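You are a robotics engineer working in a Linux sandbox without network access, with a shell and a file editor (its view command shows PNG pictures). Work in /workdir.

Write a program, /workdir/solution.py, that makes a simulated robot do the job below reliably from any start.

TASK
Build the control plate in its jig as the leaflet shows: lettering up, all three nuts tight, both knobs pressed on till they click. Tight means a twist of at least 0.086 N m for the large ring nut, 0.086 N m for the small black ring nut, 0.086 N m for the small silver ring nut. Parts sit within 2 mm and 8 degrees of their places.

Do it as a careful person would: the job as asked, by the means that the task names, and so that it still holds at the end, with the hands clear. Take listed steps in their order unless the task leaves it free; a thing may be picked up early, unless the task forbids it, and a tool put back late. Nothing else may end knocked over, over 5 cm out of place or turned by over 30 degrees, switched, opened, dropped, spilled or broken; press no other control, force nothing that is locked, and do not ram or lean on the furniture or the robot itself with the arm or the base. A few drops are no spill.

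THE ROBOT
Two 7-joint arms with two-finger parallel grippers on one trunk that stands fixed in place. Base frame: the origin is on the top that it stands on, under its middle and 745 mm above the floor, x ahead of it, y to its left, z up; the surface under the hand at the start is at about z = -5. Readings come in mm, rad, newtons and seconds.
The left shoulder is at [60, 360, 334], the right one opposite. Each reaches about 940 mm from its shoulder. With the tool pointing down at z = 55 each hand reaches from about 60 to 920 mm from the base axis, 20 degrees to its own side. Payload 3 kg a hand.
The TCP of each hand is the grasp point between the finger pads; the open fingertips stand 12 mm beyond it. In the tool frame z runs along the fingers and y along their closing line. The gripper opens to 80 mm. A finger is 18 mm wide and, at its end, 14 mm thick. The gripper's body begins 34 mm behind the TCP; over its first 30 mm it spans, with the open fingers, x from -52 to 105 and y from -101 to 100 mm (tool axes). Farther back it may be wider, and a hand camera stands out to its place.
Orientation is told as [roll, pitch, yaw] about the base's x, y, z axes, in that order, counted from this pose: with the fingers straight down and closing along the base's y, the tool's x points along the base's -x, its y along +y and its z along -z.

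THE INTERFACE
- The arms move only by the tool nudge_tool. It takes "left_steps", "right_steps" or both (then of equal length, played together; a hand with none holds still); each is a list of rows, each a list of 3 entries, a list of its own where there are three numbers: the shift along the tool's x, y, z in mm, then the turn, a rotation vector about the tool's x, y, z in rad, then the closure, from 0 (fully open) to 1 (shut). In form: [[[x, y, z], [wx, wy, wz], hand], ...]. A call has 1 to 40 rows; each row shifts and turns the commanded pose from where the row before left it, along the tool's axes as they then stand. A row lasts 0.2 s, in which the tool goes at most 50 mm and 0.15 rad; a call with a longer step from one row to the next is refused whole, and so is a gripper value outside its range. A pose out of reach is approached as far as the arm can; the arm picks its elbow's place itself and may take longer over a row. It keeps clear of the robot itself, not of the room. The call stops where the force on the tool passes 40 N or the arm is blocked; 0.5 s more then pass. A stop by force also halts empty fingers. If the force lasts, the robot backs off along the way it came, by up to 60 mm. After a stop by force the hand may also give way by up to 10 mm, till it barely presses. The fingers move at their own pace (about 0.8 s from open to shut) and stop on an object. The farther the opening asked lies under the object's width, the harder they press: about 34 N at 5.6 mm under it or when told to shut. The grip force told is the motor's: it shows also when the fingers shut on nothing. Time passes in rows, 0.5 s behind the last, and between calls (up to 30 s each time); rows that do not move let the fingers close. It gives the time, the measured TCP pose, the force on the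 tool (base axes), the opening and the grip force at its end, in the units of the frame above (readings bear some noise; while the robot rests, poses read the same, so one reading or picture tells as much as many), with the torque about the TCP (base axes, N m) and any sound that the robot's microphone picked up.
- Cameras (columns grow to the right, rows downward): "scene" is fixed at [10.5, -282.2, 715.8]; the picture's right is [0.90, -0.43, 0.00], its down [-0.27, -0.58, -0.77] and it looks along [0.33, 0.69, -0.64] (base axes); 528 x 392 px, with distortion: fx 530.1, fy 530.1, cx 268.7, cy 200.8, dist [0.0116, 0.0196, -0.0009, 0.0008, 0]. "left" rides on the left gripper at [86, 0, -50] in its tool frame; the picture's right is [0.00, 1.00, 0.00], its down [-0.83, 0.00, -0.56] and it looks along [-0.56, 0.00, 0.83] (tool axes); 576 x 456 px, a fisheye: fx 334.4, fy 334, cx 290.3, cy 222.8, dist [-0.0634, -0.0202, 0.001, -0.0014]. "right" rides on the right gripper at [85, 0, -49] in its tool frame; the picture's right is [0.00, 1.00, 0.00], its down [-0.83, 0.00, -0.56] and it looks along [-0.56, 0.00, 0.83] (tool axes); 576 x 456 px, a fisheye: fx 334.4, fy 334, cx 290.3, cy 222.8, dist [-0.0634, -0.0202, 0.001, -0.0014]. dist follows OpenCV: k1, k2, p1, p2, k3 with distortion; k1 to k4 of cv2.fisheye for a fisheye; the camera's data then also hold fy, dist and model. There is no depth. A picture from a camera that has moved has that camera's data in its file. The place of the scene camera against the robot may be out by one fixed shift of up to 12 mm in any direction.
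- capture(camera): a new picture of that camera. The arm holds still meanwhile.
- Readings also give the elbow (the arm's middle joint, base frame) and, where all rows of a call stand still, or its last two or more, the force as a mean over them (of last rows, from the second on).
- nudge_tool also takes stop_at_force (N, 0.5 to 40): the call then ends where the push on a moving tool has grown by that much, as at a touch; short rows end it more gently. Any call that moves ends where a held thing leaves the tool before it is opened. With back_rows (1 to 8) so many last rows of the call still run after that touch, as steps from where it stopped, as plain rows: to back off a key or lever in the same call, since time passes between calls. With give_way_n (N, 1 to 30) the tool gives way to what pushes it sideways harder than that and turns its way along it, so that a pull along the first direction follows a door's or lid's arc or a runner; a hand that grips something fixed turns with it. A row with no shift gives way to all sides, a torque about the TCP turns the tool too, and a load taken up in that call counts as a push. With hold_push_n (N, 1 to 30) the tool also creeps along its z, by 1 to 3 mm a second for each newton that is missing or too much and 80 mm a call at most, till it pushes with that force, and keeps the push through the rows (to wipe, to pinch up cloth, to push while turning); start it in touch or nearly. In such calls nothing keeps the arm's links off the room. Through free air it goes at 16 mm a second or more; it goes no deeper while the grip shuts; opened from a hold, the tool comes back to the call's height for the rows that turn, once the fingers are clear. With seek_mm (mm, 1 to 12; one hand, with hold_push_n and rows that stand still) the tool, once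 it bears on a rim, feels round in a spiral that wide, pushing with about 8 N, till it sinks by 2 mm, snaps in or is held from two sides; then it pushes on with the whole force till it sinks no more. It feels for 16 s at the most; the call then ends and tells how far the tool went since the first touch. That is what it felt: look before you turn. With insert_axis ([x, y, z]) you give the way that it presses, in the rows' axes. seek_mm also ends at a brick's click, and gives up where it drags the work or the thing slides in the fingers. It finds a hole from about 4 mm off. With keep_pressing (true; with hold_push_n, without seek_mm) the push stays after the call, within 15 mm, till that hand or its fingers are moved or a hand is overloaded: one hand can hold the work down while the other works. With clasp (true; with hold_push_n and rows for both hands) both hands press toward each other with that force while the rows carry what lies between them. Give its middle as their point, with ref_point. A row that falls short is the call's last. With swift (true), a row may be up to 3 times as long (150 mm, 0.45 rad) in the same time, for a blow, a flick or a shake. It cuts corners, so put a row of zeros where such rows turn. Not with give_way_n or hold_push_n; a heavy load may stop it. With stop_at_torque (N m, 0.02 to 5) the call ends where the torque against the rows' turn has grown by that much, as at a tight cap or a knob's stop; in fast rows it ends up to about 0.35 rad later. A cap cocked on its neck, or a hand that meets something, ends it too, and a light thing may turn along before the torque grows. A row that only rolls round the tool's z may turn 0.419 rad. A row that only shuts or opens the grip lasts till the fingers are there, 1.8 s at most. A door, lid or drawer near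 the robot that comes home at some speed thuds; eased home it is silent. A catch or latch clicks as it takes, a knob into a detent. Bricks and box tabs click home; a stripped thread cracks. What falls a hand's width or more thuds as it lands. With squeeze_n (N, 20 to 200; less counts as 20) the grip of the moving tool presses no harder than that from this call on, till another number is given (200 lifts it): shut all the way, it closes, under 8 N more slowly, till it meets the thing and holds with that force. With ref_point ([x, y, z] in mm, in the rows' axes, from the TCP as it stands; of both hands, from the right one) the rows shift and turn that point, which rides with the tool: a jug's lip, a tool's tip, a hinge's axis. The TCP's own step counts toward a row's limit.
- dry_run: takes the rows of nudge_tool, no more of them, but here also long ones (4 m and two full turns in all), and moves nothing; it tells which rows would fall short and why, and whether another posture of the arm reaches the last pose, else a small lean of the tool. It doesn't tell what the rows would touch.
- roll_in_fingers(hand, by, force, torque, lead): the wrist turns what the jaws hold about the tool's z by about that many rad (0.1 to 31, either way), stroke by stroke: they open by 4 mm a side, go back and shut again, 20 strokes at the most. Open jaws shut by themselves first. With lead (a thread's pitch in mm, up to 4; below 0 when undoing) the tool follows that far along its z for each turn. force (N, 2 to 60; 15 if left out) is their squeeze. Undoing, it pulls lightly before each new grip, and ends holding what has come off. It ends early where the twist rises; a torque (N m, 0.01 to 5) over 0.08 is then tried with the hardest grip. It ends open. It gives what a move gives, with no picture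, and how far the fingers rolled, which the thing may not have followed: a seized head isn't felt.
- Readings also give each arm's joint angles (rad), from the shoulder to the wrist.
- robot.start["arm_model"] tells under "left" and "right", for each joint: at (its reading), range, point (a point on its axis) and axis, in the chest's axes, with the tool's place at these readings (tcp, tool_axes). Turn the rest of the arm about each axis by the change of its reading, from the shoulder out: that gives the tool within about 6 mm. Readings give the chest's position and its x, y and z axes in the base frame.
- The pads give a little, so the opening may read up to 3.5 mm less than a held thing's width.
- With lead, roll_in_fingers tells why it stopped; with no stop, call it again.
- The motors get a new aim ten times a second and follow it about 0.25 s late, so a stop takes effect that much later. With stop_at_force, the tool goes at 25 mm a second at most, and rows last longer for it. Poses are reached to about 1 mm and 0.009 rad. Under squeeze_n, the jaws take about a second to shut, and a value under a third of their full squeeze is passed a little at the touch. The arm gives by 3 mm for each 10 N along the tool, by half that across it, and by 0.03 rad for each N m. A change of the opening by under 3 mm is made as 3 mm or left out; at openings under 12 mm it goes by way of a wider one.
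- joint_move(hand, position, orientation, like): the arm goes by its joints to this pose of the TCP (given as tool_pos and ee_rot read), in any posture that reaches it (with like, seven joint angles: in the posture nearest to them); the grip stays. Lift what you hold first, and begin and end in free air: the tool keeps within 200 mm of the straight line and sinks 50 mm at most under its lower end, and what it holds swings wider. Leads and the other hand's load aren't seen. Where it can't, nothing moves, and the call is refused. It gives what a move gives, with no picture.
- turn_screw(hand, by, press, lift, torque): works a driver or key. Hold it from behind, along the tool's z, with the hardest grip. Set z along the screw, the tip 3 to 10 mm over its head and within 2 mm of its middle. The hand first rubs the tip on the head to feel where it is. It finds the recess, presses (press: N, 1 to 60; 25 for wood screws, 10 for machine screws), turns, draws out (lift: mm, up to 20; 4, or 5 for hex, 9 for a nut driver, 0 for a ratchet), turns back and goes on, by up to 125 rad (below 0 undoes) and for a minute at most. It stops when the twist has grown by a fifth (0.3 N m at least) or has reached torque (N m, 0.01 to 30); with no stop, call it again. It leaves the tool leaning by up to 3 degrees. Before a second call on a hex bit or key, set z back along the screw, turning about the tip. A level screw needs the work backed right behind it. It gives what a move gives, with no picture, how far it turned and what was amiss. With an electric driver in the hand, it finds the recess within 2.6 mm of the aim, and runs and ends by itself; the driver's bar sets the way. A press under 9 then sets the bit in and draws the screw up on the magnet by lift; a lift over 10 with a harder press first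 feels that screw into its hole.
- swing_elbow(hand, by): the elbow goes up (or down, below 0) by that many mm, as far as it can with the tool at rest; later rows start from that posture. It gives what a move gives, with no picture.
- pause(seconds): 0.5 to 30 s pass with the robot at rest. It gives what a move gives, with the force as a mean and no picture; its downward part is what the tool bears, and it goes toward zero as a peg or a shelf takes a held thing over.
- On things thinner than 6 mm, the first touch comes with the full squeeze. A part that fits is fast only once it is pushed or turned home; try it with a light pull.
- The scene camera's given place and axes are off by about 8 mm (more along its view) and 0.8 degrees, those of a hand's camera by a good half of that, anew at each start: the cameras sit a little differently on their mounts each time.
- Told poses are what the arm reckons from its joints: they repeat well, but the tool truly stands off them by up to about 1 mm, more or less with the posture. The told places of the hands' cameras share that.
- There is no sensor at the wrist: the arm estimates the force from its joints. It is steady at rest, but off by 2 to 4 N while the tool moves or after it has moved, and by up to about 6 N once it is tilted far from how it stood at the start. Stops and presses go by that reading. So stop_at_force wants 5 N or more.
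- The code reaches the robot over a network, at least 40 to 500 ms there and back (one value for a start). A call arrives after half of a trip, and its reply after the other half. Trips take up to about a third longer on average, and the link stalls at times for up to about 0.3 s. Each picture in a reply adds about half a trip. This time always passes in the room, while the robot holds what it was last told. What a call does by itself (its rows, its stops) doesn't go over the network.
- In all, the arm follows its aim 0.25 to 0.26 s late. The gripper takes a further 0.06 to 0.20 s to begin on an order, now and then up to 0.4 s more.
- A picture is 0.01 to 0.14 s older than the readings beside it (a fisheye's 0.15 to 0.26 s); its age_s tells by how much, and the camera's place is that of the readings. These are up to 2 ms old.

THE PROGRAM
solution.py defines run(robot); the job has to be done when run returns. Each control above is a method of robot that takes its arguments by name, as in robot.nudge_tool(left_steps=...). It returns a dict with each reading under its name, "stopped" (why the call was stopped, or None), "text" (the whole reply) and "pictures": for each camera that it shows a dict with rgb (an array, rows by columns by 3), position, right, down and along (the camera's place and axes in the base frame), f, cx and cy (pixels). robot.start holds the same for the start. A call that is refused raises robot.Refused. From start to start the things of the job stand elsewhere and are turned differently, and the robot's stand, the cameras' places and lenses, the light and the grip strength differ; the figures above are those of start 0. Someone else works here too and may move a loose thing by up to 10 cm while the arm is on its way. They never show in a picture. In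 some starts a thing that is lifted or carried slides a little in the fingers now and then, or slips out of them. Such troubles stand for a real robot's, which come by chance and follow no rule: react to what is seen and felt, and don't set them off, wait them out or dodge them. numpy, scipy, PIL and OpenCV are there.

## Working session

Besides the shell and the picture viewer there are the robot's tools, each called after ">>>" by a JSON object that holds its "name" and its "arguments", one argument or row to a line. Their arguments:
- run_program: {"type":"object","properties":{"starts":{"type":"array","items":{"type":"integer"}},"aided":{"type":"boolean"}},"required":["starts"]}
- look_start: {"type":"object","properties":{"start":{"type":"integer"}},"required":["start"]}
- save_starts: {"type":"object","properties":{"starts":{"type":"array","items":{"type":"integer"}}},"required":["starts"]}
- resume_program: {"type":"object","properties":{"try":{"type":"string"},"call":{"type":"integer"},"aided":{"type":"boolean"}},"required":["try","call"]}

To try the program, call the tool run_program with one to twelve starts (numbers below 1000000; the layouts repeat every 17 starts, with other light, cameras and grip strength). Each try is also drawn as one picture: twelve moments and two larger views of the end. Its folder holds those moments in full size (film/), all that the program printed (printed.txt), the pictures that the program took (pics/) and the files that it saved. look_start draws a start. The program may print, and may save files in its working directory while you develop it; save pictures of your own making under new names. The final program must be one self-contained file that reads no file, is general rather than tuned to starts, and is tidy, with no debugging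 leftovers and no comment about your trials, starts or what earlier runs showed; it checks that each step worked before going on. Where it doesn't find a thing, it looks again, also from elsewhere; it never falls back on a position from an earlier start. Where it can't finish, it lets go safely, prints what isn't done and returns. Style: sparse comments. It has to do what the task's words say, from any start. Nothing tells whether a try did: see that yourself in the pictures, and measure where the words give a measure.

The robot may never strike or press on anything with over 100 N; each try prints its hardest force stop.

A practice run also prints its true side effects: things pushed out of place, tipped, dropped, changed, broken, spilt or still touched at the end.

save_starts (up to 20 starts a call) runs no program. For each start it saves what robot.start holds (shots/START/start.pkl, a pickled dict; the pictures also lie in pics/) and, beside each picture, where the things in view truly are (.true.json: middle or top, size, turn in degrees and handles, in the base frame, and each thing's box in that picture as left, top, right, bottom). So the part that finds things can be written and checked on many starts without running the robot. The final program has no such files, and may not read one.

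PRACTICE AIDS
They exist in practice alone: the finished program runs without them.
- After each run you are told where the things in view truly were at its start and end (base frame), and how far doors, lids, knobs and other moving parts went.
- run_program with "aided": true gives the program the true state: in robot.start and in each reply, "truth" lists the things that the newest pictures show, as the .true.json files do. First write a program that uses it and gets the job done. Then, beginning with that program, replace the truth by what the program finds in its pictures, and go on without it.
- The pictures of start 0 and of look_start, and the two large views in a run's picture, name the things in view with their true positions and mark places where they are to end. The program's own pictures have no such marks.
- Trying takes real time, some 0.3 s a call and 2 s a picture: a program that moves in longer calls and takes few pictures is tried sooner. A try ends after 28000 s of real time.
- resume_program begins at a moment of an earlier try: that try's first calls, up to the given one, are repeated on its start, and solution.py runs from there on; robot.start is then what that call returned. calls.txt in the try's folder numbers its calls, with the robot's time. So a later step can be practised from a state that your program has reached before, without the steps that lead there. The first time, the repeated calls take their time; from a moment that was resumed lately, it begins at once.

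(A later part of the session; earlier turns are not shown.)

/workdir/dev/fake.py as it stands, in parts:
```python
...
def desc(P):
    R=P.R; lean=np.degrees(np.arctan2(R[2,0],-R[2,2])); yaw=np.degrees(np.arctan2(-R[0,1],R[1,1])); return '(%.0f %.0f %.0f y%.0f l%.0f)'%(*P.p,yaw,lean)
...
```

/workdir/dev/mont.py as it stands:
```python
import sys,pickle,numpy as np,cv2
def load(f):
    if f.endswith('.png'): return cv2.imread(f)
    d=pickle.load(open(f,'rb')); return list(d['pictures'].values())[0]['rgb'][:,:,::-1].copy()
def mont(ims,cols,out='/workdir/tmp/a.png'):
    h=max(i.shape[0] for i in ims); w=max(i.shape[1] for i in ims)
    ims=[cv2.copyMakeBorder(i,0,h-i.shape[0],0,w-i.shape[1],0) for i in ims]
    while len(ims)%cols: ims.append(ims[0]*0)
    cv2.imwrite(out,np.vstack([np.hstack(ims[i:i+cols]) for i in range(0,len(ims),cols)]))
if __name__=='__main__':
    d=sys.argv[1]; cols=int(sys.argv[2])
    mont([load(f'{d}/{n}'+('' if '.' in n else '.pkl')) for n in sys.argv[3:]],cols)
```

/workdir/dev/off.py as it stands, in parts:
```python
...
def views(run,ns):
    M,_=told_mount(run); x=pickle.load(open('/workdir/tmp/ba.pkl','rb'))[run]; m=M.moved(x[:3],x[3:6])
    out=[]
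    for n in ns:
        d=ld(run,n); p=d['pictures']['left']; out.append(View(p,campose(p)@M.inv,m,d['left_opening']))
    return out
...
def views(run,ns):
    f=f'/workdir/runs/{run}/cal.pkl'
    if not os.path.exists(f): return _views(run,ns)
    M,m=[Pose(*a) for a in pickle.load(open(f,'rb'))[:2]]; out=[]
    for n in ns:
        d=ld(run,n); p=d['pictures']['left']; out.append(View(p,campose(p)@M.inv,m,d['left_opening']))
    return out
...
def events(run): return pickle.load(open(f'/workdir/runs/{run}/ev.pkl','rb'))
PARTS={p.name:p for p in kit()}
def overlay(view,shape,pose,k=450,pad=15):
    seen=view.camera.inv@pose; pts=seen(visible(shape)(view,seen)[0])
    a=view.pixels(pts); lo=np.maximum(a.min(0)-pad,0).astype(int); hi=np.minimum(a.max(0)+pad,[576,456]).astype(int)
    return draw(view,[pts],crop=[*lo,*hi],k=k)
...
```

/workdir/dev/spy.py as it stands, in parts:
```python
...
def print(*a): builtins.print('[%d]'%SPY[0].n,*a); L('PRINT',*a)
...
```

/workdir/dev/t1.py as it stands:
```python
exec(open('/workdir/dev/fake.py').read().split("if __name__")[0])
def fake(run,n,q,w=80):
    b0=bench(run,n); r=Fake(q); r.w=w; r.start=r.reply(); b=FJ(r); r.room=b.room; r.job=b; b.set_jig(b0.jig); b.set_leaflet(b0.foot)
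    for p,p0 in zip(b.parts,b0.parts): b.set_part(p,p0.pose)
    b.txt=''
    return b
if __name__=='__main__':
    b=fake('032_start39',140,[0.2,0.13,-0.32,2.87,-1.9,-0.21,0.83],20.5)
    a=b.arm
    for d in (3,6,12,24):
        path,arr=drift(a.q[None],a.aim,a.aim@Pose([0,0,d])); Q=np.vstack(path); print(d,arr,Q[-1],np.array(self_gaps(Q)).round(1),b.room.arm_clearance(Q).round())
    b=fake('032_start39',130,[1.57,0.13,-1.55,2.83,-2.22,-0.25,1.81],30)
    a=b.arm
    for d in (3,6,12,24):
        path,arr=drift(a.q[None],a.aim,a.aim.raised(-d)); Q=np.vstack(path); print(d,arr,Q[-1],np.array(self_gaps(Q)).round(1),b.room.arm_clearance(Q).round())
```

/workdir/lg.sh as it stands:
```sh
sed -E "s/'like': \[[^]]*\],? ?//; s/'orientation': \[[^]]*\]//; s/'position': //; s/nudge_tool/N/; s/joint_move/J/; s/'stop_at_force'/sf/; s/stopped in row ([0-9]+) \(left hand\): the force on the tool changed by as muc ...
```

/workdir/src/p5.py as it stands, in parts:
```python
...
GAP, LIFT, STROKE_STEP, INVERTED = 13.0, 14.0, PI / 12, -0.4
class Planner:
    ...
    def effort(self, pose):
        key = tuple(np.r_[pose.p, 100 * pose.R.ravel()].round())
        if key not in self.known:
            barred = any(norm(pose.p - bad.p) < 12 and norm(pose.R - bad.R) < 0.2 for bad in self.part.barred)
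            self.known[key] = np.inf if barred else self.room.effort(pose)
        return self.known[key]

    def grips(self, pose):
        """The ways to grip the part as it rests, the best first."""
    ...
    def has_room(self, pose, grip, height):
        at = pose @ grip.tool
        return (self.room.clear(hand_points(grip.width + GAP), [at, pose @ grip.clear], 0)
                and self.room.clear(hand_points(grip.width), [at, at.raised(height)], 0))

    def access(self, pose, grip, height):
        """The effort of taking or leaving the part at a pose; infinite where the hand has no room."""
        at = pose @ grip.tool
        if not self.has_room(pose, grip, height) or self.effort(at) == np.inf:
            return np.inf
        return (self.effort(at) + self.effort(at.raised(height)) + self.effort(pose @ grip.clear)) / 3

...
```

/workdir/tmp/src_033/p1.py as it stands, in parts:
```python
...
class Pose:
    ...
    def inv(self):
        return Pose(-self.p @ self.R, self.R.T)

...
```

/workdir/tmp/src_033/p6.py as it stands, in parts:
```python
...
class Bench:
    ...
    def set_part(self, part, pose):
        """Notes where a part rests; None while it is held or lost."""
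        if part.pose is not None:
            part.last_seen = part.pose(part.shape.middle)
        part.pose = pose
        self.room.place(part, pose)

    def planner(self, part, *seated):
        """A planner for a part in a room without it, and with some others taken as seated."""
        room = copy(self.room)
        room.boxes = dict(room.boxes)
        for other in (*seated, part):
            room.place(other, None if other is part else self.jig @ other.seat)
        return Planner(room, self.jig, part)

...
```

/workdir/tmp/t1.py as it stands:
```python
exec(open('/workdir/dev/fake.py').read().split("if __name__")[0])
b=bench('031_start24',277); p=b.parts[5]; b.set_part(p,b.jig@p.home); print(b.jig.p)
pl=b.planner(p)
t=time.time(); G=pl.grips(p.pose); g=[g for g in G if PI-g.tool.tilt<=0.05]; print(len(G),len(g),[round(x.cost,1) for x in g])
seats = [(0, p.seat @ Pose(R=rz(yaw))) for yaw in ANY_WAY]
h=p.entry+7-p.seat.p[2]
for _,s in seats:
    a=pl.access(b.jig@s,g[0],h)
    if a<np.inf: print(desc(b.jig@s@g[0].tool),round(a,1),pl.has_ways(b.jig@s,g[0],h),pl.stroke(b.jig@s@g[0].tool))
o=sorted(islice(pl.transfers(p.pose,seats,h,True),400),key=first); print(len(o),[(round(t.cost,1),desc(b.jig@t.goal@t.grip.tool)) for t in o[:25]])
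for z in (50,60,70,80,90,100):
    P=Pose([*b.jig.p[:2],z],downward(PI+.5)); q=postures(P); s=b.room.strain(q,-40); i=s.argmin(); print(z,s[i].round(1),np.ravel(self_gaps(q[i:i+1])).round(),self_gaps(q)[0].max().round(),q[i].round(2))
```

View /workdir/runs/034_start39/film.png

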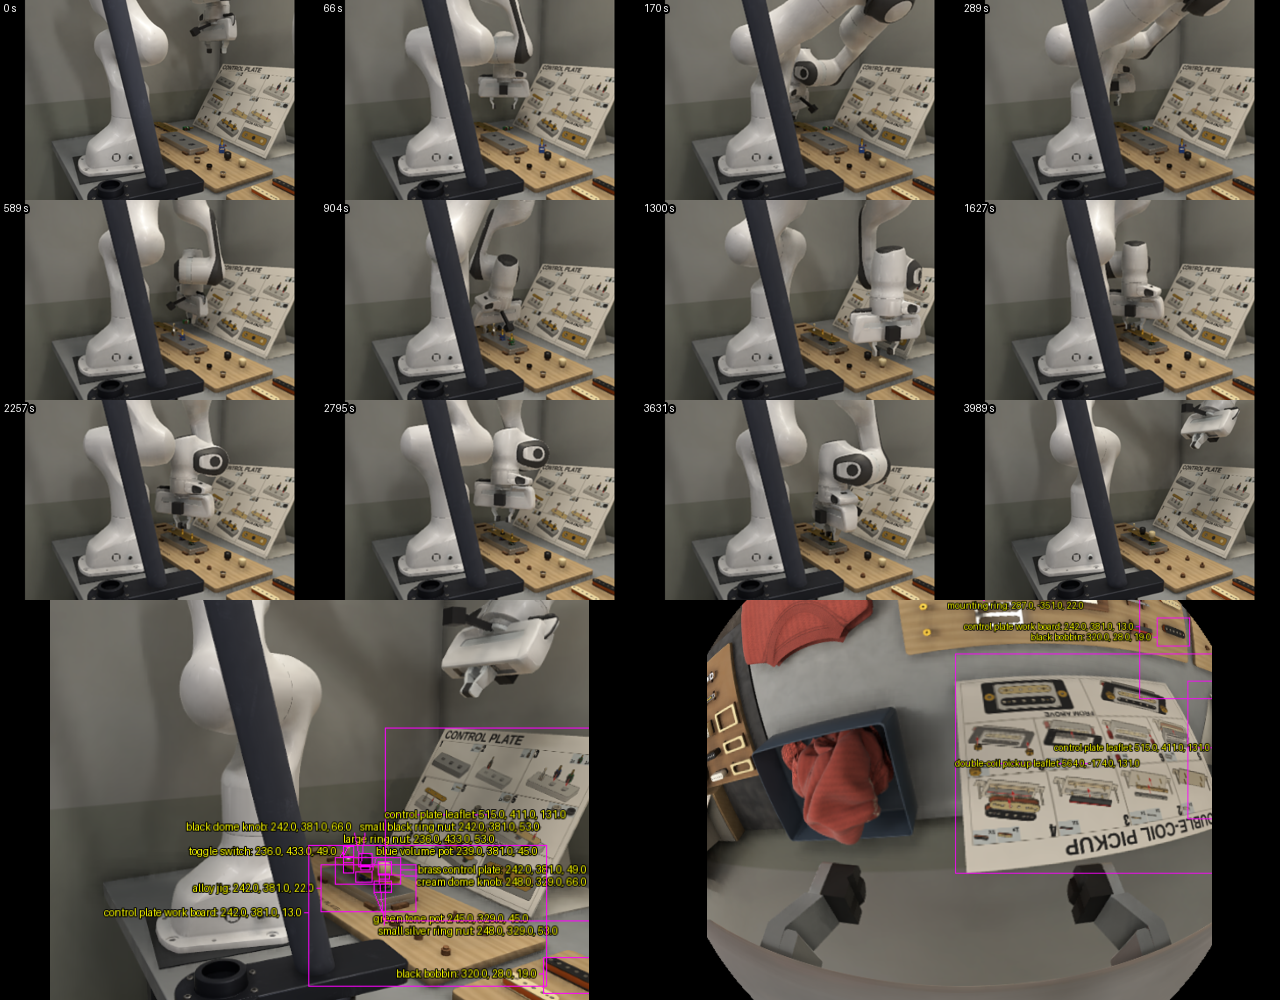

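```bash
cd /workdir && for r in 20 28 33 34; do echo "== $r"; a=$(sh lg.sh 034_start$r | grep -a -n "PLAN plate" | head -1 | cut -d: -f1); b=$(sh lg.sh 034_start$r | grep -a -n "BUILT plate" | head -1 | cut -d: -f1); sh lg.sh 034_start$r | sed -n "$a,${b}p" | grep -aE "##|sf: 6" | sed -E 's/ q \[[^]]*\]//' | cut -c1-210; done
```

```text
== 20
   ## PLAN plate cost 1.5 w 35.8 dare 0 [0. 0. 7.] (359 478 23 y87 l-0) (297 282 51 y87 l-0) True [ 0.  0. 35.] tilt 0
   ## seen plate c208 0.88 [357.9 478.2  16.8] yaw -93.1 tilt 0.0 TRUE [357.0,477.0,18.0] y-93.0 t0 [17.0,19.0]
   ## in hand plate [-0.6,-0.1,-0.0,0.0,0.1,0.0] [np.float64(0.75),np.float64(0.34),np.float64(0.34),np.float64(0.25)] TRUE [297.0,281.0,80.0] y-93.0 t0 [79.0,81.0]
   ## jig [-0.9,0.1,-0.4,0.0,-0.0,-0.1] 0.94
235 N {sf: 6,'l': (12,[0.0,-0.1,14.2],[0.0,0.0,0.001],1.0)} ->t 368.5 p [297.1,283.0,68.7] [0.002,-0.001,1.519] F [-1.4,-0.3,-0.7] T 0.14 w 35.2 29.9
237 N {sf: 6,'l': (3,[0.3,-0.2,3.3],[0.0,0.001,0.001],1.0)} ->t 370.0 p [297.7,282.5,64.7] [0.002,0.0,1.51] F [-1.6,-0.3,-1.1] T 0.12 w 35.2 30.4
239 N {sf: 6,'l': (2,[0.1,0.1,2.1],[0.0,0.0,-0.002],1.0)} ->t 371.2 p [297.7,282.5,63.4] [0.002,0.0,1.51] F [-1.3,-0.5,-1.0] T -0.02 w 35.2 29.8
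241 N {sf: 6,'l': (2,[0.1,0.1,2.1],[0.0,0.0,-0.002],1.0)} ->t 372.5 p [297.6,282.7,61.4] [0.002,0.0,1.518] F [-1.2,-0.6,-0.8] T -0.03 w 35.2 30.2
243 N {sf: 6,'l': (16,[0.2,-0.0,19.1],[0.0,0.0,0.001],1.0)} ->t 373.9 p [297.7,282.4,59.9] [0.002,-0.002,1.518] F [-1.0,-0.2,0.5] T 0.05 w 35.2 30.2 TOUCH 3
   ## in hand plate [-0.1,0.0,0.1,0.0,-0.0,-0.0] [np.float64(0.79),np.float64(0.38),np.float64(0.4),np.float64(0.27)] TRUE [298.0,282.0,80.0] y-93.0 t0 [79.0,82.0]
   ## jig [-1.3,-0.2,-0.1,0.0,-0.0,-0.1] 0.94
250 N {sf: 6,'l': (13,[0.1,-0.0,14.5],[-0.001,0.001,-0.002],1.0)} ->t 381.3 p [296.9,282.7,69.8] [0.0,-0.002,1.517] F [0.3,-0.7,-1.7] T 0.05 w 35.2 30.4
252 N {sf: 6,'l': (4,[-0.0,-0.1,3.7],[-0.001,0.001,0.001],1.0)} ->t 382.9 p [297.2,283.1,65.9] [0.0,-0.002,1.518] F [0.4,-0.8,-2.1] T 0.11 w 35.2 30.3
254 N {sf: 6,'l': (3,[0.1,-0.0,2.5],[-0.001,0.001,0.001],1.0)} ->t 384.4 p [297.3,283.0,64.3] [0.0,-0.002,1.517] F [0.3,-0.4,-2.3] T 0.08 w 35.2 30.3
256 N {sf: 6,'l': (2,[0.1,0.0,2.4],[-0.001,0.001,0.001],1.0)} ->t 385.6 p [297.1,283.1,61.2] [0.007,0.005,1.511] F [0.3,0.1,-2.1] T 0.04 w 35.2 30.3
258 N {sf: 6,'l': (16,[0.1,-0.1,18.9],[0.002,-0.002,-0.002],1.0)} ->t 387.4 p [297.7,282.9,60.1] [0.007,0.005,1.51] F [0.1,-0.3,-1.4] T -0.03 w 35.2 30.2 TOUCH 5
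   ## jig [-1.1,-0.1,-0.0,0.0,0.0,-0.2] 0.77
   ## over_seat plate score 0.74 proud 0.3
   ## put plate [1.6,0.2,0.0,-0.3,-0.4,-0.3]
   ## jig [-1.2,0.0,-0.1,0.0,0.0,-0.2] 0.83
   ## over_seat plate score 0.77 proud 0.1
   ## seen plate c264 0.77 [297.8 282.6  44.1] yaw -93.6 tilt 0.5 TRUE [297.0,281.0,46.0] y-94.0 t0 [45.0,47.0]
   ## BUILT plate TRUE [297.0,281.0,46.0] y-94.0 t0 [45.0,47.0]
== 28
   ## PLAN plate cost 1.7 w 35.8 dare 0 [0. 0. 7.] (350 415 23 y89 l-0) (297 217 51 y89 l-0) True [ 0.  0. 35.] tilt 0
   ## seen plate c191 0.84 [348.4 414.8  16.5] yaw -90.8 tilt 0.1 TRUE [348.0,414.0,17.0] y-91.0 t0 [16.0,18.0]
   ## in hand plate [-0.4,0.1,-0.2,0.0,-0.1,-0.1] [np.float64(0.82),np.float64(0.41),np.float64(0.32),np.float64(0.22)] TRUE [296.0,217.0,79.0] y-91.0 t0 [78.0,80.0]
   ## jig [0.1,-0.7,-0.1,-0.0,-0.0,0.2] 0.87
213 N {sf: 6,'l': (12,[0.0,-0.0,13.9],[0.002,0.002,0.001],1.0)} ->t 374.0 p [296.0,216.9,69.9] [-0.002,0.002,1.562] F [0.2,-0.3,-1.7] T 0.08 w 35.5 28.6
215 N {sf: 6,'l': (3,[-0.0,0.1,3.2],[-0.001,0.0,0.001],1.0)} ->t 375.5 p [295.7,216.9,66.9] [-0.002,0.002,1.562] F [-0.4,0.1,-1.3] T 0.0 w 35.5 28.9
217 N {sf: 6,'l': (3,[-0.0,-0.1,2.4],[-0.001,0.0,0.001],1.0)} ->t 377.1 p [295.8,216.6,64.0] [-0.002,0.002,1.562] F [-0.2,0.1,-1.5] T -0.01 w 35.5 29.0
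219 N {sf: 6,'l': (2,[-0.1,-0.0,1.7],[-0.001,0.0,0.001],1.0)} ->t 378.4 p [296.2,217.7,62.2] [-0.002,0.002,1.562] F [-0.9,0.4,-1.4] T 0.12 w 35.5 29.0
221 N {sf: 6,'l': (16,[0.3,0.1,18.8],[-0.001,0.0,0.001],1.0)} ->t 380.8 p [296.5,217.3,56.9] [0.0,-0.002,1.562] F [0.2,0.1,-2.8] T -0.02 w 35.5 27.9 TOUCH 7
   ## in hand plate [-0.5,0.0,0.3,-0.0,4.4,0.1] [np.float64(0.8),np.float64(0.78),np.float64(0.29),np.float64(0.29)] TRUE [295.0,217.0,81.0] y-90.0 t4 [74.0,88.0]
   ## jig [0.1,-0.3,0.2,-0.0,-0.0,0.0] 0.83
228 N {sf: 6,'l': (13,[-1.2,-0.2,14.5],[-0.0,0.001,0.001],1.0)} ->t 388.6 p [296.4,218.1,71.2] [0.0,0.077,1.558] F [1.0,0.6,-1.1] T -0.08 w 35.5 29.0
230 N {sf: 6,'l': (4,[-0.0,0.1,3.7],[-0.0,0.001,0.001],1.0)} ->t 390.2 p [295.7,217.6,67.7] [0.0,0.077,1.558] F [2.0,0.0,-1.8] T 0.08 w 35.5 28.9
232 N {sf: 6,'l': (3,[-0.2,-0.2,2.7],[-0.0,0.001,0.001],1.0)} ->t 391.7 p [296.1,217.3,64.5] [0.0,0.075,1.55] F [2.0,-0.7,-2.1] T -0.04 w 35.5 28.5
234 N {sf: 6,'l': (2,[-0.2,-0.0,1.9],[-0.0,0.002,-0.002],1.0)} ->t 393.0 p [296.2,217.8,62.4] [0.005,0.082,1.559] F [2.5,0.1,-2.9] T 0.0 w 35.5 28.9
236 N {sf: 6,'l': (16,[-1.4,-0.0,18.8],[0.002,-0.001,0.001],1.0)} ->t 396.1 p [296.0,217.4,52.0] [0.003,0.081,1.557] F [1.8,-0.1,-0.4] T -0.01 w 35.5 28.8 TOUCH 11
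   ## jig [0.1,-0.7,0.3,-0.0,0.0,0.1] 0.8
   ## over_seat plate score 0.84 proud 0.6
   ## put plate [0.2,0.1,0.2,-0.1,-0.1,-0.0]
   ## jig [0.1,-0.2,0.2,0.0,0.0,0.1] 0.78
   ## over_seat plate score 0.91 proud 0.5
   ## seen plate c241 0.91 [296.1 216.6  44.5] yaw -90.8 tilt 0.4 TRUE [295.0,217.0,45.0] y-91.0 t0 [44.0,46.0]
   ## BUILT plate TRUE [295.0,217.0,45.0] y-91.0 t0 [44.0,46.0]
== 33
   ## PLAN plate cost 1.2 w 35.8 dare 0 [0. 0. 7.] (407 400 26 y-96 l0) (336 207 53 y-96 l0) True [ 0.  0. 35.] tilt 0
   ## seen plate c177 0.87 [407.6 399.8  19.3] yaw -96.2 tilt 0.1 TRUE [408.0,400.0,20.0] y-96.0 t0 [19.0,22.0]
   ## in hand plate [0.4,0.0,-0.3,-0.0,0.2,0.0] [np.float64(0.8),np.float64(0.78),np.float64(0.33),np.float64(0.3)] TRUE [336.0,207.0,83.0] y-96.0 t0 [81.0,84.0]
   ## jig [0.1,0.2,0.6,0.0,0.0,-0.1] 0.9
201 N {sf: 6,'l': (12,[0.1,-0.1,14.0],[0.0,0.0,0.0],1.0)} ->t 327.4 p [336.2,208.0,72.4] [0.0,0.009,-1.683] F [-1.8,0.6,0.1] T 0.02 w 35.3 34.4
203 N {sf: 6,'l': (3,[-0.0,-0.1,3.4],[-0.002,-0.001,-0.002],1.0)} ->t 328.8 p [336.0,208.3,69.3] [0.0,0.009,-1.683] F [-0.5,0.4,0.2] T 0.1 w 35.3 33.9
205 N {sf: 6,'l': (3,[-0.1,-0.0,2.6],[-0.002,-0.001,-0.002],1.0)} ->t 330.2 p [336.1,208.6,65.6] [0.005,0.005,-1.677] F [-2.7,0.3,-0.5] T 0.02 w 35.3 34.4
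207 N {sf: 6,'l': (2,[-0.2,-0.0,1.6],[0.0,0.0,0.0],1.0)} ->t 331.3 p [336.3,208.4,64.5] [0.005,0.005,-1.677] F [-1.1,-0.3,-0.3] T 0.01 w 35.3 34.0
209 N {sf: 6,'l': (16,[-0.3,-0.2,19.0],[0.0,0.0,0.0],1.0)} ->t 333.6 p [337.0,208.1,57.9] [0.005,0.005,-1.677] F [-1.2,0.0,0.5] T -0.05 w 35.3 33.8 TOUCH 8
   ## in hand plate [0.4,0.1,0.7,-0.0,-4.6,0.1] [np.float64(0.82),np.float64(0.42),np.float64(0.26),np.float64(0.33)] TRUE [335.0,208.0,85.0] y-96.0 t5 [77.0,92.0]
   ## jig [-0.1,0.2,0.3,0.0,0.0,-0.1] 0.9
216 N {sf: 6,'l': (13,[1.2,0.0,14.4],[-0.0,-0.0,-0.0],1.0)} ->t 340.9 p [335.8,209.0,72.0] [0.007,-0.075,-1.679] F [-0.4,-0.5,-0.9] T 0.01 w 35.3 33.5
218 N {sf: 6,'l': (4,[0.2,0.1,3.6],[0.001,0.0,0.001],1.0)} ->t 342.5 p [335.7,208.7,68.8] [0.005,-0.075,-1.679] F [-1.1,-0.7,-1.3] T 0.0 w 35.3 33.4
220 N {sf: 6,'l': (3,[0.2,0.2,2.8],[-0.0,0.0,0.001],1.0)} ->t 343.8 p [336.5,209.1,65.7] [0.005,-0.075,-1.679] F [-0.4,0.6,0.2] T 0.04 w 35.3 34.5
222 N {sf: 6,'l': (2,[-0.0,-0.1,2.0],[-0.0,0.0,0.001],1.0)} ->t 344.9 p [336.2,208.7,63.5] [0.007,-0.075,-1.679] F [-1.1,0.1,0.0] T 0.06 w 35.3 34.2
224 N {sf: 6,'l': (16,[1.4,-0.1,18.9],[0.001,0.0,0.001],1.0)} ->t 348.0 p [336.6,208.8,53.1] [0.007,-0.073,-1.679] F [-1.6,0.5,2.2] T -0.02 w 35.3 33.2 TOUCH 11
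   ## jig [0.1,0.5,0.7,-0.0,0.0,-0.1] 0.82
   ## over_seat plate score 0.78 proud 0.3
   ## put plate [-0.4,0.2,0.1,0.1,0.0,0.1]
   ## jig [-0.1,0.4,0.2,-0.0,0.0,-0.1] 0.84
   ## over_seat plate score 0.76 proud 0.7
   ## seen plate c229 0.76 [336.2 207.3  47.2] yaw -96.2 tilt 0.4 TRUE [337.0,208.0,48.0] y-96.0 t0 [47.0,50.0]
   ## BUILT plate TRUE [337.0,208.0,48.0] y-96.0 t0 [47.0,50.0]
== 34
   ## PLAN plate cost 1.4 w 35.8 dare 0 [0. 0. 7.] (372 569 19 y86 l0) (308 374 47 y86 l0) True [ 0.  0. 35.] tilt 0
   ## seen plate c148 0.87 [371.2 569.1  12.8] yaw -93.8 tilt 0.2 TRUE [372.0,570.0,14.0] y-94.0 t0 [13.0,15.0]
   ## in hand plate [0.2,-0.1,-0.1,-0.0,0.0,-0.2] [np.float64(0.82),np.float64(0.36),np.float64(0.37),np.float64(0.28)] TRUE [309.0,374.0,77.0] y-94.0 t0 [75.0,78.0]
   ## jig [-0.3,-0.6,0.5,-0.0,-0.0,-0.0] 0.96
165 N {sf: 6,'l': (12,[-0.2,0.0,14.3],[-0.002,-0.002,-0.001],1.0)} ->t 276.0 p [307.5,373.4,66.5] [0.002,0.0,1.508] F [-0.8,1.0,0.5] T 0.11 w 35.4 36.9
167 N {sf: 6,'l': (3,[-0.0,0.1,3.4],[0.0,-0.0,0.001],1.0)} ->t 277.3 p [307.5,373.8,63.4] [0.002,0.0,1.508] F [0.1,0.7,-0.1] T 0.13 w 35.4 36.7
169 N {sf: 6,'l': (3,[0.1,0.0,2.5],[0.0,-0.0,0.001],1.0)} ->t 278.6 p [307.2,373.5,60.8] [0.002,0.0,1.508] F [0.2,1.2,-0.6] T 0.1 w 35.4 36.9
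171 N {sf: 6,'l': (2,[-0.0,-0.1,2.0],[0.0,-0.0,0.001],1.0)} ->t 279.8 p [307.4,373.9,58.9] [0.002,0.0,1.5] F [0.5,0.4,-0.5] T 0.13 w 35.4 36.5
173 N {sf: 6,'l': (16,[0.2,-0.0,19.0],[0.0,-0.0,-0.002],1.0)} ->t 282.1 p [307.6,373.3,52.0] [0.002,-0.002,1.5] F [0.4,-1.1,-0.5] T 0.15 w 35.4 36.4 TOUCH 8
   ## in hand plate [0.6,-0.0,0.4,-0.0,-4.6,-0.1] [np.float64(0.75),np.float64(0.36),np.float64(0.28),np.float64(0.26)] TRUE [309.0,374.0,78.0] y-94.0 t5 [71.0,86.0]
   ## jig [-0.3,-0.3,0.9,-0.0,-0.0,-0.1] 0.98
180 N {sf: 6,'l': (13,[1.3,-0.1,14.4],[0.0,-0.001,0.001],1.0)} ->t 289.4 p [307.9,372.8,66.9] [0.003,-0.078,1.505] F [0.2,0.4,-0.5] T 0.12 w 35.4 36.5
182 N {sf: 6,'l': (3,[0.3,0.1,3.5],[0.0,-0.001,0.0],1.0)} ->t 290.8 p [308.0,372.8,63.2] [0.004,-0.078,1.503] F [0.2,0.8,-0.3] T 0.1 w 35.4 37.3
184 N {sf: 6,'l': (3,[0.2,0.2,2.5],[0.001,-0.001,-0.001],1.0)} ->t 292.1 p [307.4,372.9,60.7] [0.002,-0.087,1.504] F [0.0,0.7,-0.2] T 0.08 w 35.4 36.6
186 N {sf: 6,'l': (2,[0.2,-0.1,2.0],[0.0,0.002,-0.0],1.0)} ->t 293.2 p [307.3,372.7,58.8] [0.004,-0.084,1.506] F [-0.6,0.9,-0.1] T 0.12 w 35.4 37.2
188 N {sf: 6,'l': (16,[1.5,-0.2,19.0],[0.001,0.001,0.001],1.0)} ->t 296.5 p [307.3,372.9,47.1] [0.002,-0.091,1.505] F [-0.6,1.6,0.8] T 0.06 w 35.4 36.9 TOUCH 13
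   ## jig [-0.9,-0.5,0.3,-0.0,-0.0,-0.1] 0.87
   ## over_seat plate score 0.77 proud 0.1
   ## put plate [0.5,-0.1,-0.0,-0.0,0.6,0.1]
   ## jig [-0.8,-0.8,-0.1,-0.0,-0.0,-0.0] 0.84
   ## over_seat plate score 0.82 proud 0.0
   ## seen plate c193 0.82 [307.5 374.5  40.1] yaw -94.0 tilt 0.5 TRUE [309.0,374.0,42.0] y-94.0 t0 [41.0,43.0]
   ## BUILT plate TRUE [309.0,374.0,42.0] y-94.0 t0 [41.0,43.0]
```

```bash
cd /workdir && sh lg.sh 034_start29 | sed -n '/PLAN large nut/,$p' | sed -E 's/ q \[[^]]*\]//' | cut -c1-230 | head -70; cat dev/vh.py
```

```text
   ## PLAN large nut cost 5.3 w 18.3 dare 0 [ 0.  0. 13.] (252 269 25 y164 l-0) (300 460 55 y164 l-0) True [-52.   0.  37.] tilt 0
194 N {sf: 12,'l': (8,[-0.1,0.1,-30.7],[0.0,0.0,0.0],0.39)} ->t 336.8 p [299.6,408.1,97.7] [0.003,-0.002,1.559] F [0.0,-1.4,-0.9] T -0.19 w 49.1 0.0
195 N {'squeeze_n': 200,'l': (2,[0,0,0],[0,0,0],0.61)} ->t 339.1 p [299.6,408.0,97.5] [0.003,-0.002,1.559] F [0.0,-1.4,-0.8] T -0.19 w 31.1 0.0
196 J {[284.303,332.746,97.427],} ->t 341.5 p [284.0,332.6,97.7] [0.006,-0.009,2.211] F [0.6,-0.9,-0.9] T -0.12 w 31.1 0.0
197 J {[252.045,268.564,97.296],} ->t 343.6 p [251.9,268.5,97.0] [0.002,0.0,2.866] F [1.2,-1.4,-1.3] T -0.19 w 31.1 0.1
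199 N {sf: 12,'l': (13,[0.0,-0.1,51.9],[0.001,-0.0,0.0],0.61)} ->t 347.2 p [252.2,268.5,45.6] [0.002,-0.001,2.866] F [-0.3,-0.3,-1.3] T -0.07 w 31.1 0.1
   ## seen large nut c200 0.81 [251.8 268.3  12. ] yaw -90.8 tilt 0.0 TRUE [252.0,269.0,16.0] y-91.0 t0 [13.0,19.0]
202 N {sf: 7,'l': (18,[-0.2,0.3,20.4],[0.001,0.001,0.0],0.61)} ->t 352.4 p [252.1,268.6,25.5] [0.002,0.0,2.864] F [0.7,-1.3,-1.5] T -0.07 w 31.1 0.0
203 N {'squeeze_n': 34,'l': (2,[0,0,0],[0,0,0],1.0)} ->t 354.0 p [252.1,268.6,25.6] [0.002,0.0,2.864] F [0.8,-1.4,-1.2] T -0.09 w 17.2 35.8
205 N {sf: 12,'l': (4,[0.0,0.0,-14.0],[0.0,0.0,0.0],1.0)} ->t 355.8 p [252.7,268.8,39.4] [0.002,0.0,2.864] F [0.9,-1.0,-2.9] T -0.12 w 17.2 36.4
207 N {sf: 12,'l': (7,[0.0,0.0,-28.0],[0.0,0.0,0.0],1.0)} ->t 359.1 p [252.4,268.6,67.4] [0.002,0.0,2.864] F [0.0,-0.8,-1.5] T -0.03 w 17.2 36.4
209 N {sf: 12,'l': (13,[-1.7,-51.2,-0.1],[0.0,-0.0,-0.0],1.0)} ->t 360.9 p [255.6,284.6,67.5] [0.002,0.0,2.864] F [-0.7,-2.3,-0.7] T 0.01 w 0.0 26.7 stopped in row 5 (left hand): the held thing left the tool; the commanded pose is
210 N {'squeeze_n': 34,'l': (2,[0,0,0],[0,0,0],1.0)} ->t 362.0 p [255.7,284.5,67.6] [0.002,0.0,2.864] F [-0.5,-2.6,-1.0] T 0.02 w 0.0 27.4
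211 N {'squeeze_n': 200,'l': (2,[0,0,0],[0,0,0],0.84)} ->t 363.5 p [255.7,284.5,67.6] [0.002,0.0,2.864] F [-0.6,-2.6,-0.9] T 0.0 w 13.0 0.0
213 N {sf: 12,'l': (8,[0.0,0.0,-30.0],[0.0,0.0,0.0],0.84)} ->t 366.2 p [255.8,284.2,97.4] [0.002,0.0,2.864] F [-0.5,-1.0,-1.4] T -0.11 w 13.0 0.1
   ## PRINT Trying again: a part slipped in the fingers.
214 J {[391.28,225.747,127.673],} ->t 369.4 p [391.5,225.9,127.4] [-0.367,0.16,1.012] F [1.8,-0.6,-1.9] T -0.11 w 13.0 0.0
215 J {[292.033,263.523,157.849],} ->t 371.8 p [291.5,263.8,157.6] [0.002,0.351,-0.524] F [-0.8,-1.4,-0.9] T -0.13 w 13.0 0.1
216 N {'squeeze_n': 200,'l': (2,[0,0,0],[0,0,0],0.0)} ->t 373.6 p [291.8,263.8,157.8] [0.002,0.351,-0.522] F [-0.9,-1.7,-0.9] T -0.1 w 79.5 0.1
218 N {'squeeze_n': 200,'l': (2,[0,0,0],[0,0,0],0.25)} ->t 380.0 p [291.8,263.8,157.7] [0.002,0.351,-0.522] F [-0.7,-1.7,-0.9] T -0.1 w 59.5 0.0
219 J {[369.604,224.74,140.7],} ->t 382.1 p [370.3,224.5,140.6] [-0.243,0.029,0.253] F [0.4,-1.4,-1.0] T -0.19 w 59.5 0.1
220 J {[393.735,287.238,126.177],} ->t 384.0 p [393.8,287.7,125.7] [-0.37,0.056,1.227] F [1.2,-2.0,-2.6] T -0.09 w 59.5 0.0
221 J {[239.717,341.506,98.506],} ->t 386.1 p [239.8,341.7,98.4] [-0.002,-0.15,2.618] F [0.4,-0.9,0.4] T -0.09 w 59.5 0.1
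223 N {sf: 12,'l': (4,[2.0,0.1,13.0],[-0.001,0.0,0.0],0.25)} ->t 387.9 p [239.7,341.5,86.1] [-0.002,-0.148,2.618] F [-0.9,-2.0,0.3] T -0.23 w 59.5 0.1
226 N {sf: 12,'l': (4,[-1.9,-0.0,-12.8],[0.0,0.0,0.0],0.25)} ->t 391.6 p [239.7,341.7,98.6] [-0.003,-0.148,2.618] F [-1.3,-0.9,-1.8] T -0.1 w 59.5 0.0
227 J {[267.713,330.328,95.421],} ->t 393.9 p [268.0,330.3,95.6] [0.05,-0.039,1.982] F [0.1,-1.2,-1.0] T -0.26 w 59.5 0.2
228 J {[298.054,322.482,94.191],} ->t 395.9 p [298.2,322.5,94.2] [-0.018,0.036,1.349] F [0.2,-1.8,-0.5] T 0.07 w 59.5 0.0
229 J {[282.8,310.732,95.278],} ->t 398.1 p [282.7,311.0,94.9] [0.019,0.039,0.149] F [-2.2,-1.5,-0.7] T -0.09 w 59.5 0.2
230 J {[275.348,299.687,98.134],} ->t 400.4 p [275.1,299.7,98.2] [0.004,0.101,-1.047] F [0.2,-0.3,-0.2] T -0.3 w 59.5 0.1
232 N {sf: 12,'l': (5,[-2.1,0.1,19.9],[0.002,-0.0,0.0],0.25)} ->t 402.4 p [275.4,300.0,77.8] [0.001,0.101,-1.045] F [-1.2,-1.8,-0.5] T -0.07 w 59.5 0.1
   ## resolve [224,233] 0.39 [265.8 330.1  10.8] tilt 102
   ## NOTSEEN large nut c224 0.34 [265.8 330.1  10.8] yaw -31.9 tilt 102.4 TRUE [261.0,274.0,14.0] y-59.0 t44 [6.0,22.0]
235 N {sf: 12,'l': (6,[2.0,0.0,-20.0],[0.0,0.0,0.0],0.25)} ->t 409.7 p [275.2,299.3,97.8] [0.003,0.101,-1.045] F [-0.1,-0.8,-1.6] T -0.23 w 59.5 0.1
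236 J {[275.153,293.107,100.417],} ->t 411.9 p [275.4,293.1,100.2] [0.059,0.082,-0.361] F [0.3,-1.1,-1.4] T -0.19 w 59.5 0.1
237 J {[274.886,286.549,103.229],} ->t 413.9 p [275.0,286.8,103.0] [0.094,0.033,0.311] F [-0.5,-0.9,-2.0] T -0.09 w 59.5 0.0
238 J {[267.385,284.428,100.719],} ->t 415.9 p [267.7,284.3,100.3] [0.089,-0.014,1.119] F [0.0,-2.0,-1.0] T -0.05 w 59.5 0.0
239 J {[260.745,281.674,99.277],} ->t 418.0 p [260.5,281.1,99.3] [0.075,-0.057,1.923] F [-0.5,-1.6,-2.1] T -0.18 w 59.5 0.2
240 J {[250.966,278.03,98.624],} ->t 419.8 p [251.3,278.6,98.3] [0.056,-0.106,2.531] F [0.0,-0.8,-0.9] T -0.02 w 59.5 0.0
241 J {[241.356,274.294,98.506],} ->t 421.5 p [241.4,274.5,98.6] [0.0,-0.153,-3.142] F [0.3,-1.0,-2.7] T -0.1 w 59.5 0.0
243 N {sf: 12,'l': (5,[2.9,0.1,19.3],[-0.0,0.001,-0.0],0.25)} ->t 423.6 p [241.5,274.2,78.7] [0.002,-0.154,3.138] F [0.7,-1.4,-1.3] T -0.1 w 59.5 0.1
246 N {sf: 12,'l': (5,[-3.0,0.0,-19.4],[0.0,0.0,0.0],0.25)} ->t 427.7 p [241.4,274.3,98.2] [0.0,-0.154,3.14] F [-0.8,-1.2,-1.4] T -0.2 w 59.5 0.0
247 J {[251.868,284.481,93.241],} ->t 430.0 p [252.0,284.3,93.1] [-0.014,-0.089,2.337] F [0.3,0.1,-0.1] T -0.14 w 59.5 0.1
248 J {[268.698,286.771,97.458],} ->t 431.8 p [268.7,286.6,97.5] [-0.065,-0.11,1.536] F [-0.6,-1.8,-1.3] T -0.15 w 59.5 0.1
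249 J {[278.483,284.242,98.506],} ->t 434.3 p [278.5,284.3,98.6] [0.0,-0.147,0.522] F [-1.1,-1.6,-0.8] T -0.19 w 59.5 0.1
251 N {sf: 12,'l': (5,[2.9,-0.0,19.3],[-0.0,-0.001,-0.001],0.25)} ->t 436.3 p [278.5,284.0,78.2] [0.0,-0.15,0.525] F [0.8,-1.9,0.0] T -0.06 w 59.5 0.1
   ## resolve [244,252] 0.62 [259.2 272.7  11.8] tilt 45
   ## seen large nut c244 0.57 [259.2 272.7  11.8] yaw -46.8 tilt 45.0 TRUE [261.0,274.0,14.0] y-59.0 t44 [6.0,22.0]
   ## PRINT Stopped: the hand cannot get at the large nut. Not fitted: large nut,black nut,silver nut,black knob,cream knob.
254 N {sf: 12,'l': (5,[-3.0,0.0,-19.6],[0.0,0.0,0.0],0.25)} ->t 443.7 p [277.9,284.2,98.6] [0.0,-0.154,0.524] F [-0.4,-0.3,-1.5] T -0.13 w 59.5 0.1
255 J {[482.996,137.917,221.133],} ->t 446.6 p [483.0,138.3,221.4] [-0.705,-0.084,0.045] F [2.4,-1.3,-3.3] T -0.48 w 59.5 0.1
256 J {[400.0,330.0,340.0],} ->t 449.1 p [399.9,330.4,340.2] [-0.001,0.597,-0.004] F [-0.7,0.0,-0.6] T -0.08 w 59.5 0.0
   ## PRINT real 529 s
exec(open('/workdir/dev/off.py').read())
run=sys.argv[1]; lo,hi=int(sys.argv[2]),int(sys.argv[3]); ims=[]
for e in events(run):
    if not lo<=e[1]<=hi: continue
    v=views(run,[e[1]])[0]; P=v.tool@Pose(*e[4]).inv if e[0]=='hand' else Pose(*e[3])
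    try: im=overlay(v,PARTS[e[2]].shape,P,400,45)
    except Exception: im=raw(run,e[1],k=.7)
    cv2.putText(im,'%s %d %s'%(e[0],e[1],'' if e[0]=='hand' else '%.2f %d'%(e[4],e[5])),(3,14),0,.5,(0,255,255)); ims.append(im)
mont(ims,int(sys.argv[4]) if len(sys.argv)>4 else 4)
```

```bash
cd /workdir && cat dev/off.py; cat > tmp/a1.py <<'E'
exec(open('/workdir/dev/off.py').read())
run='034_start29'
e=events(run)[-1]; P=Pose(*e[3])
ims=[overlay(v,PARTS[e[2]].shape,P,520,30) for v in views(run,[244,252])]
mont(ims,2)
E
python3 tmp/a1.py
```

```text
import pickle,glob,sys,re,os,time
sys.path.insert(0,'/workdir/dev')
from mont import mont
for f in sorted(glob.glob('/workdir/src/p*.py')): exec(compile(open(f).read(),f,'exec'))
np.set_printoptions(precision=3,suppress=True,linewidth=200)
def ld(run,n): return pickle.load(open(f'/workdir/runs/{run}/c{n:03d}.pkl','rb'))
def caps(run): return sorted(int(f[-7:-4]) for f in glob.glob(f'/workdir/runs/{run}/c???.pkl'))
def campose(p): return Pose(p['position'],Rotation.from_matrix(np.array([p['right'],p['down'],p['along']]).T).as_matrix())
def told_mount(run):
    M=[told_pose(d,'left').inv@campose(d['pictures']['left']) for d in (ld(run,n) for n in caps(run)[:20]) if 'left' in d['pictures']]
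    return Pose(np.mean([m.p for m in M],0),Rotation.from_matrix([m.R for m in M]).mean().as_matrix()),M
def draw(view,items,crop=None,k=3,gamma=.7):
    """items: list of point arrays in camera frame"""
    uvs=[view.pixels(p) for p in items]
    if crop is None:
        a=np.vstack(uvs); lo=np.maximum(a.min(0)-15,0).astype(int); hi=np.minimum(a.max(0)+15,[576,456]).astype(int)
    else: lo,hi=np.array(crop[:2]),np.array(crop[2:])
    im=view.rgb[lo[1]:hi[1],lo[0]:hi[0],::-1]; im=(255*np.clip(im/255.,0,1)**gamma).astype('uint8')
    if k>20: k=k/max(im.shape[:2])
    im=cv2.resize(im,None,fx=k,fy=k,interpolation=cv2.INTER_CUBIC)
    for uv,c in zip(uvs,[(255,0,255),(255,255,0),(0,0,255),(0,255,0)]*5):
        for u in (uv-lo+.5)*k-.5: cv2.circle(im,(int(round(u[0])),int(round(u[1]))),1,c,-1)
    return im
def views(run,ns):
    M,_=told_mount(run); x=pickle.load(open('/workdir/tmp/ba.pkl','rb'))[run]; m=M.moved(x[:3],x[3:6])
    out=[]
    for n in ns:
        d=ld(run,n); p=d['pictures']['left']; out.append(View(p,campose(p)@M.inv,m,d['left_opening']))
    return out
def tpose(run,name,n=3):
    t={t['name']:t for t in ld(run,n)['truth']}[name]
    return Pose([*t['centre'][:2],t['foot_top_z'][0]],rz(np.radians(t['yaw'])))
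def plane(view,pose,u,v,ur,vr,k=12,gamma=.55,o=(0,0,0)):
    U=np.arange(ur[0],ur[1],1/k); V=np.arange(vr[1],vr[0],-1/k)
    P=U[None,:,None]*np.array(u)+V[:,None,None]*np.array(v)+o
    im=view.sample(view.project(pose(P)))[:,:,::-1]; im=np.ascontiguousarray((255*np.clip(im/255,0,1)**gamma).astype('uint8'))
    for a in range(int(np.ceil(ur[0]/5))*5,ur[1],5):
        cv2.putText(im,str(a),(int((a-ur[0])*k),12),0,.4,(255,255,0))
        for b in range(int(np.ceil(vr[0]/5))*5,vr[1],5): cv2.drawMarker(im,(int((a-ur[0])*k),int((vr[1]-b)*k)),(255,0,255),0,5)
    for b in range(int(np.ceil(vr[0]/5))*5,vr[1],5): cv2.putText(im,str(b),(0,int((vr[1]-b)*k)),0,.4,(255,255,0))
    return im
_views=views
def views(run,ns):
    f=f'/workdir/runs/{run}/cal.pkl'
    if not os.path.exists(f): return _views(run,ns)
    M,m=[Pose(*a) for a in pickle.load(open(f,'rb'))[:2]]; out=[]
    for n in ns:
        d=ld(run,n); p=d['pictures']['left']; out.append(View(p,campose(p)@M.inv,m,d['left_opening']))
    return out
def jigof(run): return Pose(*pickle.load(open(f'/workdir/runs/{run}/cal.pkl','rb'))[2])
def raw(run,n,crop=(0,0,576,456),k=1,gamma=.7):
    im=list(ld(run,n)['pictures'].values())[0]['rgb'][crop[1]:crop[3],crop[0]:crop[2],::-1]
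    return cv2.resize((255*(im/255.)**gamma).astype('uint8'),None,fx=k,fy=k,interpolation=cv2.INTER_CUBIC)
def events(run): return pickle.load(open(f'/workdir/runs/{run}/ev.pkl','rb'))
PARTS={p.name:p for p in kit()}
def overlay(view,shape,pose,k=450,pad=15):
    seen=view.camera.inv@pose; pts=seen(visible(shape)(view,seen)[0])
    a=view.pixels(pts); lo=np.maximum(a.min(0)-pad,0).astype(int); hi=np.minimum(a.max(0)+pad,[576,456]).astype(int)
    return draw(view,[pts],crop=[*lo,*hi],k=k)
def bench(run,n):
    fs=sorted(glob.glob(f'/workdir/runs/{run}/s???.pkl')); f=[x for x in fs if int(x[-7:-4])<=n] or fs[:1]
    s=pickle.load(open(f[-1],'rb')); b=Bench(); b.set_jig(Pose(*s['cal'][2])); b.set_leaflet(Pose(*s['cal'][3]))
    for p,q in zip(b.parts,s['parts']): b.set_part(p,q and Pose(*q))
    return b
```

View /workdir/tmp/a.png

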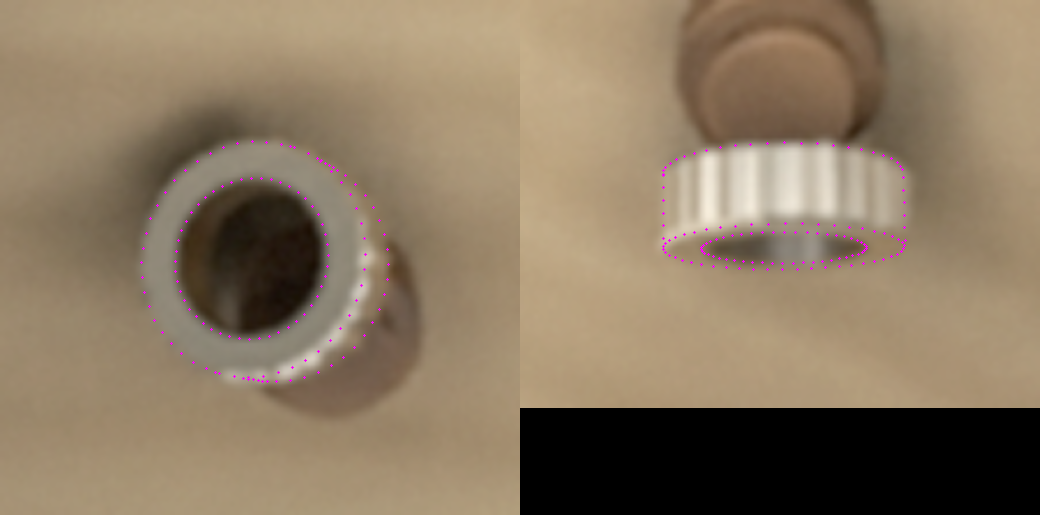

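```bash
cd /workdir && sed -i "s/def caps(run): return .*/def caps(run): return sorted(int(os.path.basename(f)[1:-4]) for f in glob.glob(f'\/workdir\/runs\/{run}\/c[0-9]*.pkl'))/; s/fs=sorted(glob.glob(f'\/workdir\/runs\/{run}\/s???.pkl')); f=\[x for x in fs if int(x\[-7:-4\])<=n\]/num=lambda x:int(os.path.basename(x)[1:-4]); fs=sorted(glob.glob(f'\/workdir\/runs\/{run}\/s[0-9]*.pkl'),key=num); f=[x for x in fs if num(x)<=n]/" dev/off.py && cat > tmp/a1.py <<'E'
exec(open('/workdir/dev/t1.py').read().split("if __name__==")[0])
run='034_start29'
b=fake(run,576,[0.2,-0.5,-0.32,2.5,0,1.3,0.],60)
p=b.parts[4]; b.set_part(p,Pose(*events(run)[-1][3]))
print(b.jig.inv(p.pose.p),p.pose.R[:,2],b.jig.p)
for dar in (7,):
    b.room.daring=dar
    pl=b.planner(p)
    for g in pl.grips(p.pose): print(round(g.cost,1),g.tool.p.round(1),desc(p.pose@g.tool),pl.has_room(p.pose,g,LIFT),pl.effort(p.pose@g.tool),pl.access(p.pose,g,LIFT))
E
python3 tmp/a1.py
```

```text
[135.753 -37.859   6.47 ] [0.609 0.361 0.707] [299.013 407.916   5.296]
4.7 [-1.8 -5.7 10. ] (262 274 23 y-149 l45) True inf inf
4.7 [-1.8 -5.7 10. ] (262 274 23 y31 l-45) False inf inf
5.2 [-1.9 -6.1  9.5] (261 274 23 y-149 l50) False inf inf
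5.2 [-1.9 -6.1  9.5] (261 274 23 y31 l-50) False inf inf
5.3 [ 0.  0. 13.] (267 277 21 y-149 l-45) False 0.9797977814597308 inf
5.3 [ 0.  0. 13.] (267 277 21 y31 l45) False 1.8596738280073637 inf
5.8 [-2.  -6.5  8.9] (261 273 23 y-149 l55) False inf inf
5.8 [-2.  -6.5  8.9] (261 273 23 y31 l-55) False inf inf
6.0 [-0.5 -1.7 13.9] (267 277 23 y-149 l-50) False 1.1857503400986276 inf
6.0 [-0.5 -1.7 13.9] (267 277 23 y31 l50) False 2.3429279260892946 inf
6.3 [-2.1 -6.8  8.3] (260 273 23 y-149 l60) False inf inf
6.3 [-2.1 -6.8  8.3] (260 273 23 y31 l-60) False inf inf
6.6 [-1.  -3.3 14.4] (266 277 24 y-149 l-55) False 1.5112372190715708 inf
6.6 [-1.  -3.3 14.4] (266 277 24 y31 l55) False 2.823288914884887 inf
6.8 [-2.2 -7.   7.6] (259 273 22 y-149 l65) False inf inf
6.8 [-2.2 -7.   7.6] (259 273 22 y31 l-65) False inf inf
7.3 [-2.  -6.2  4.7] (258 272 20 y-149 l70) False inf inf
7.3 [-2.  -6.2  4.7] (258 272 20 y31 l-70) False inf inf
```

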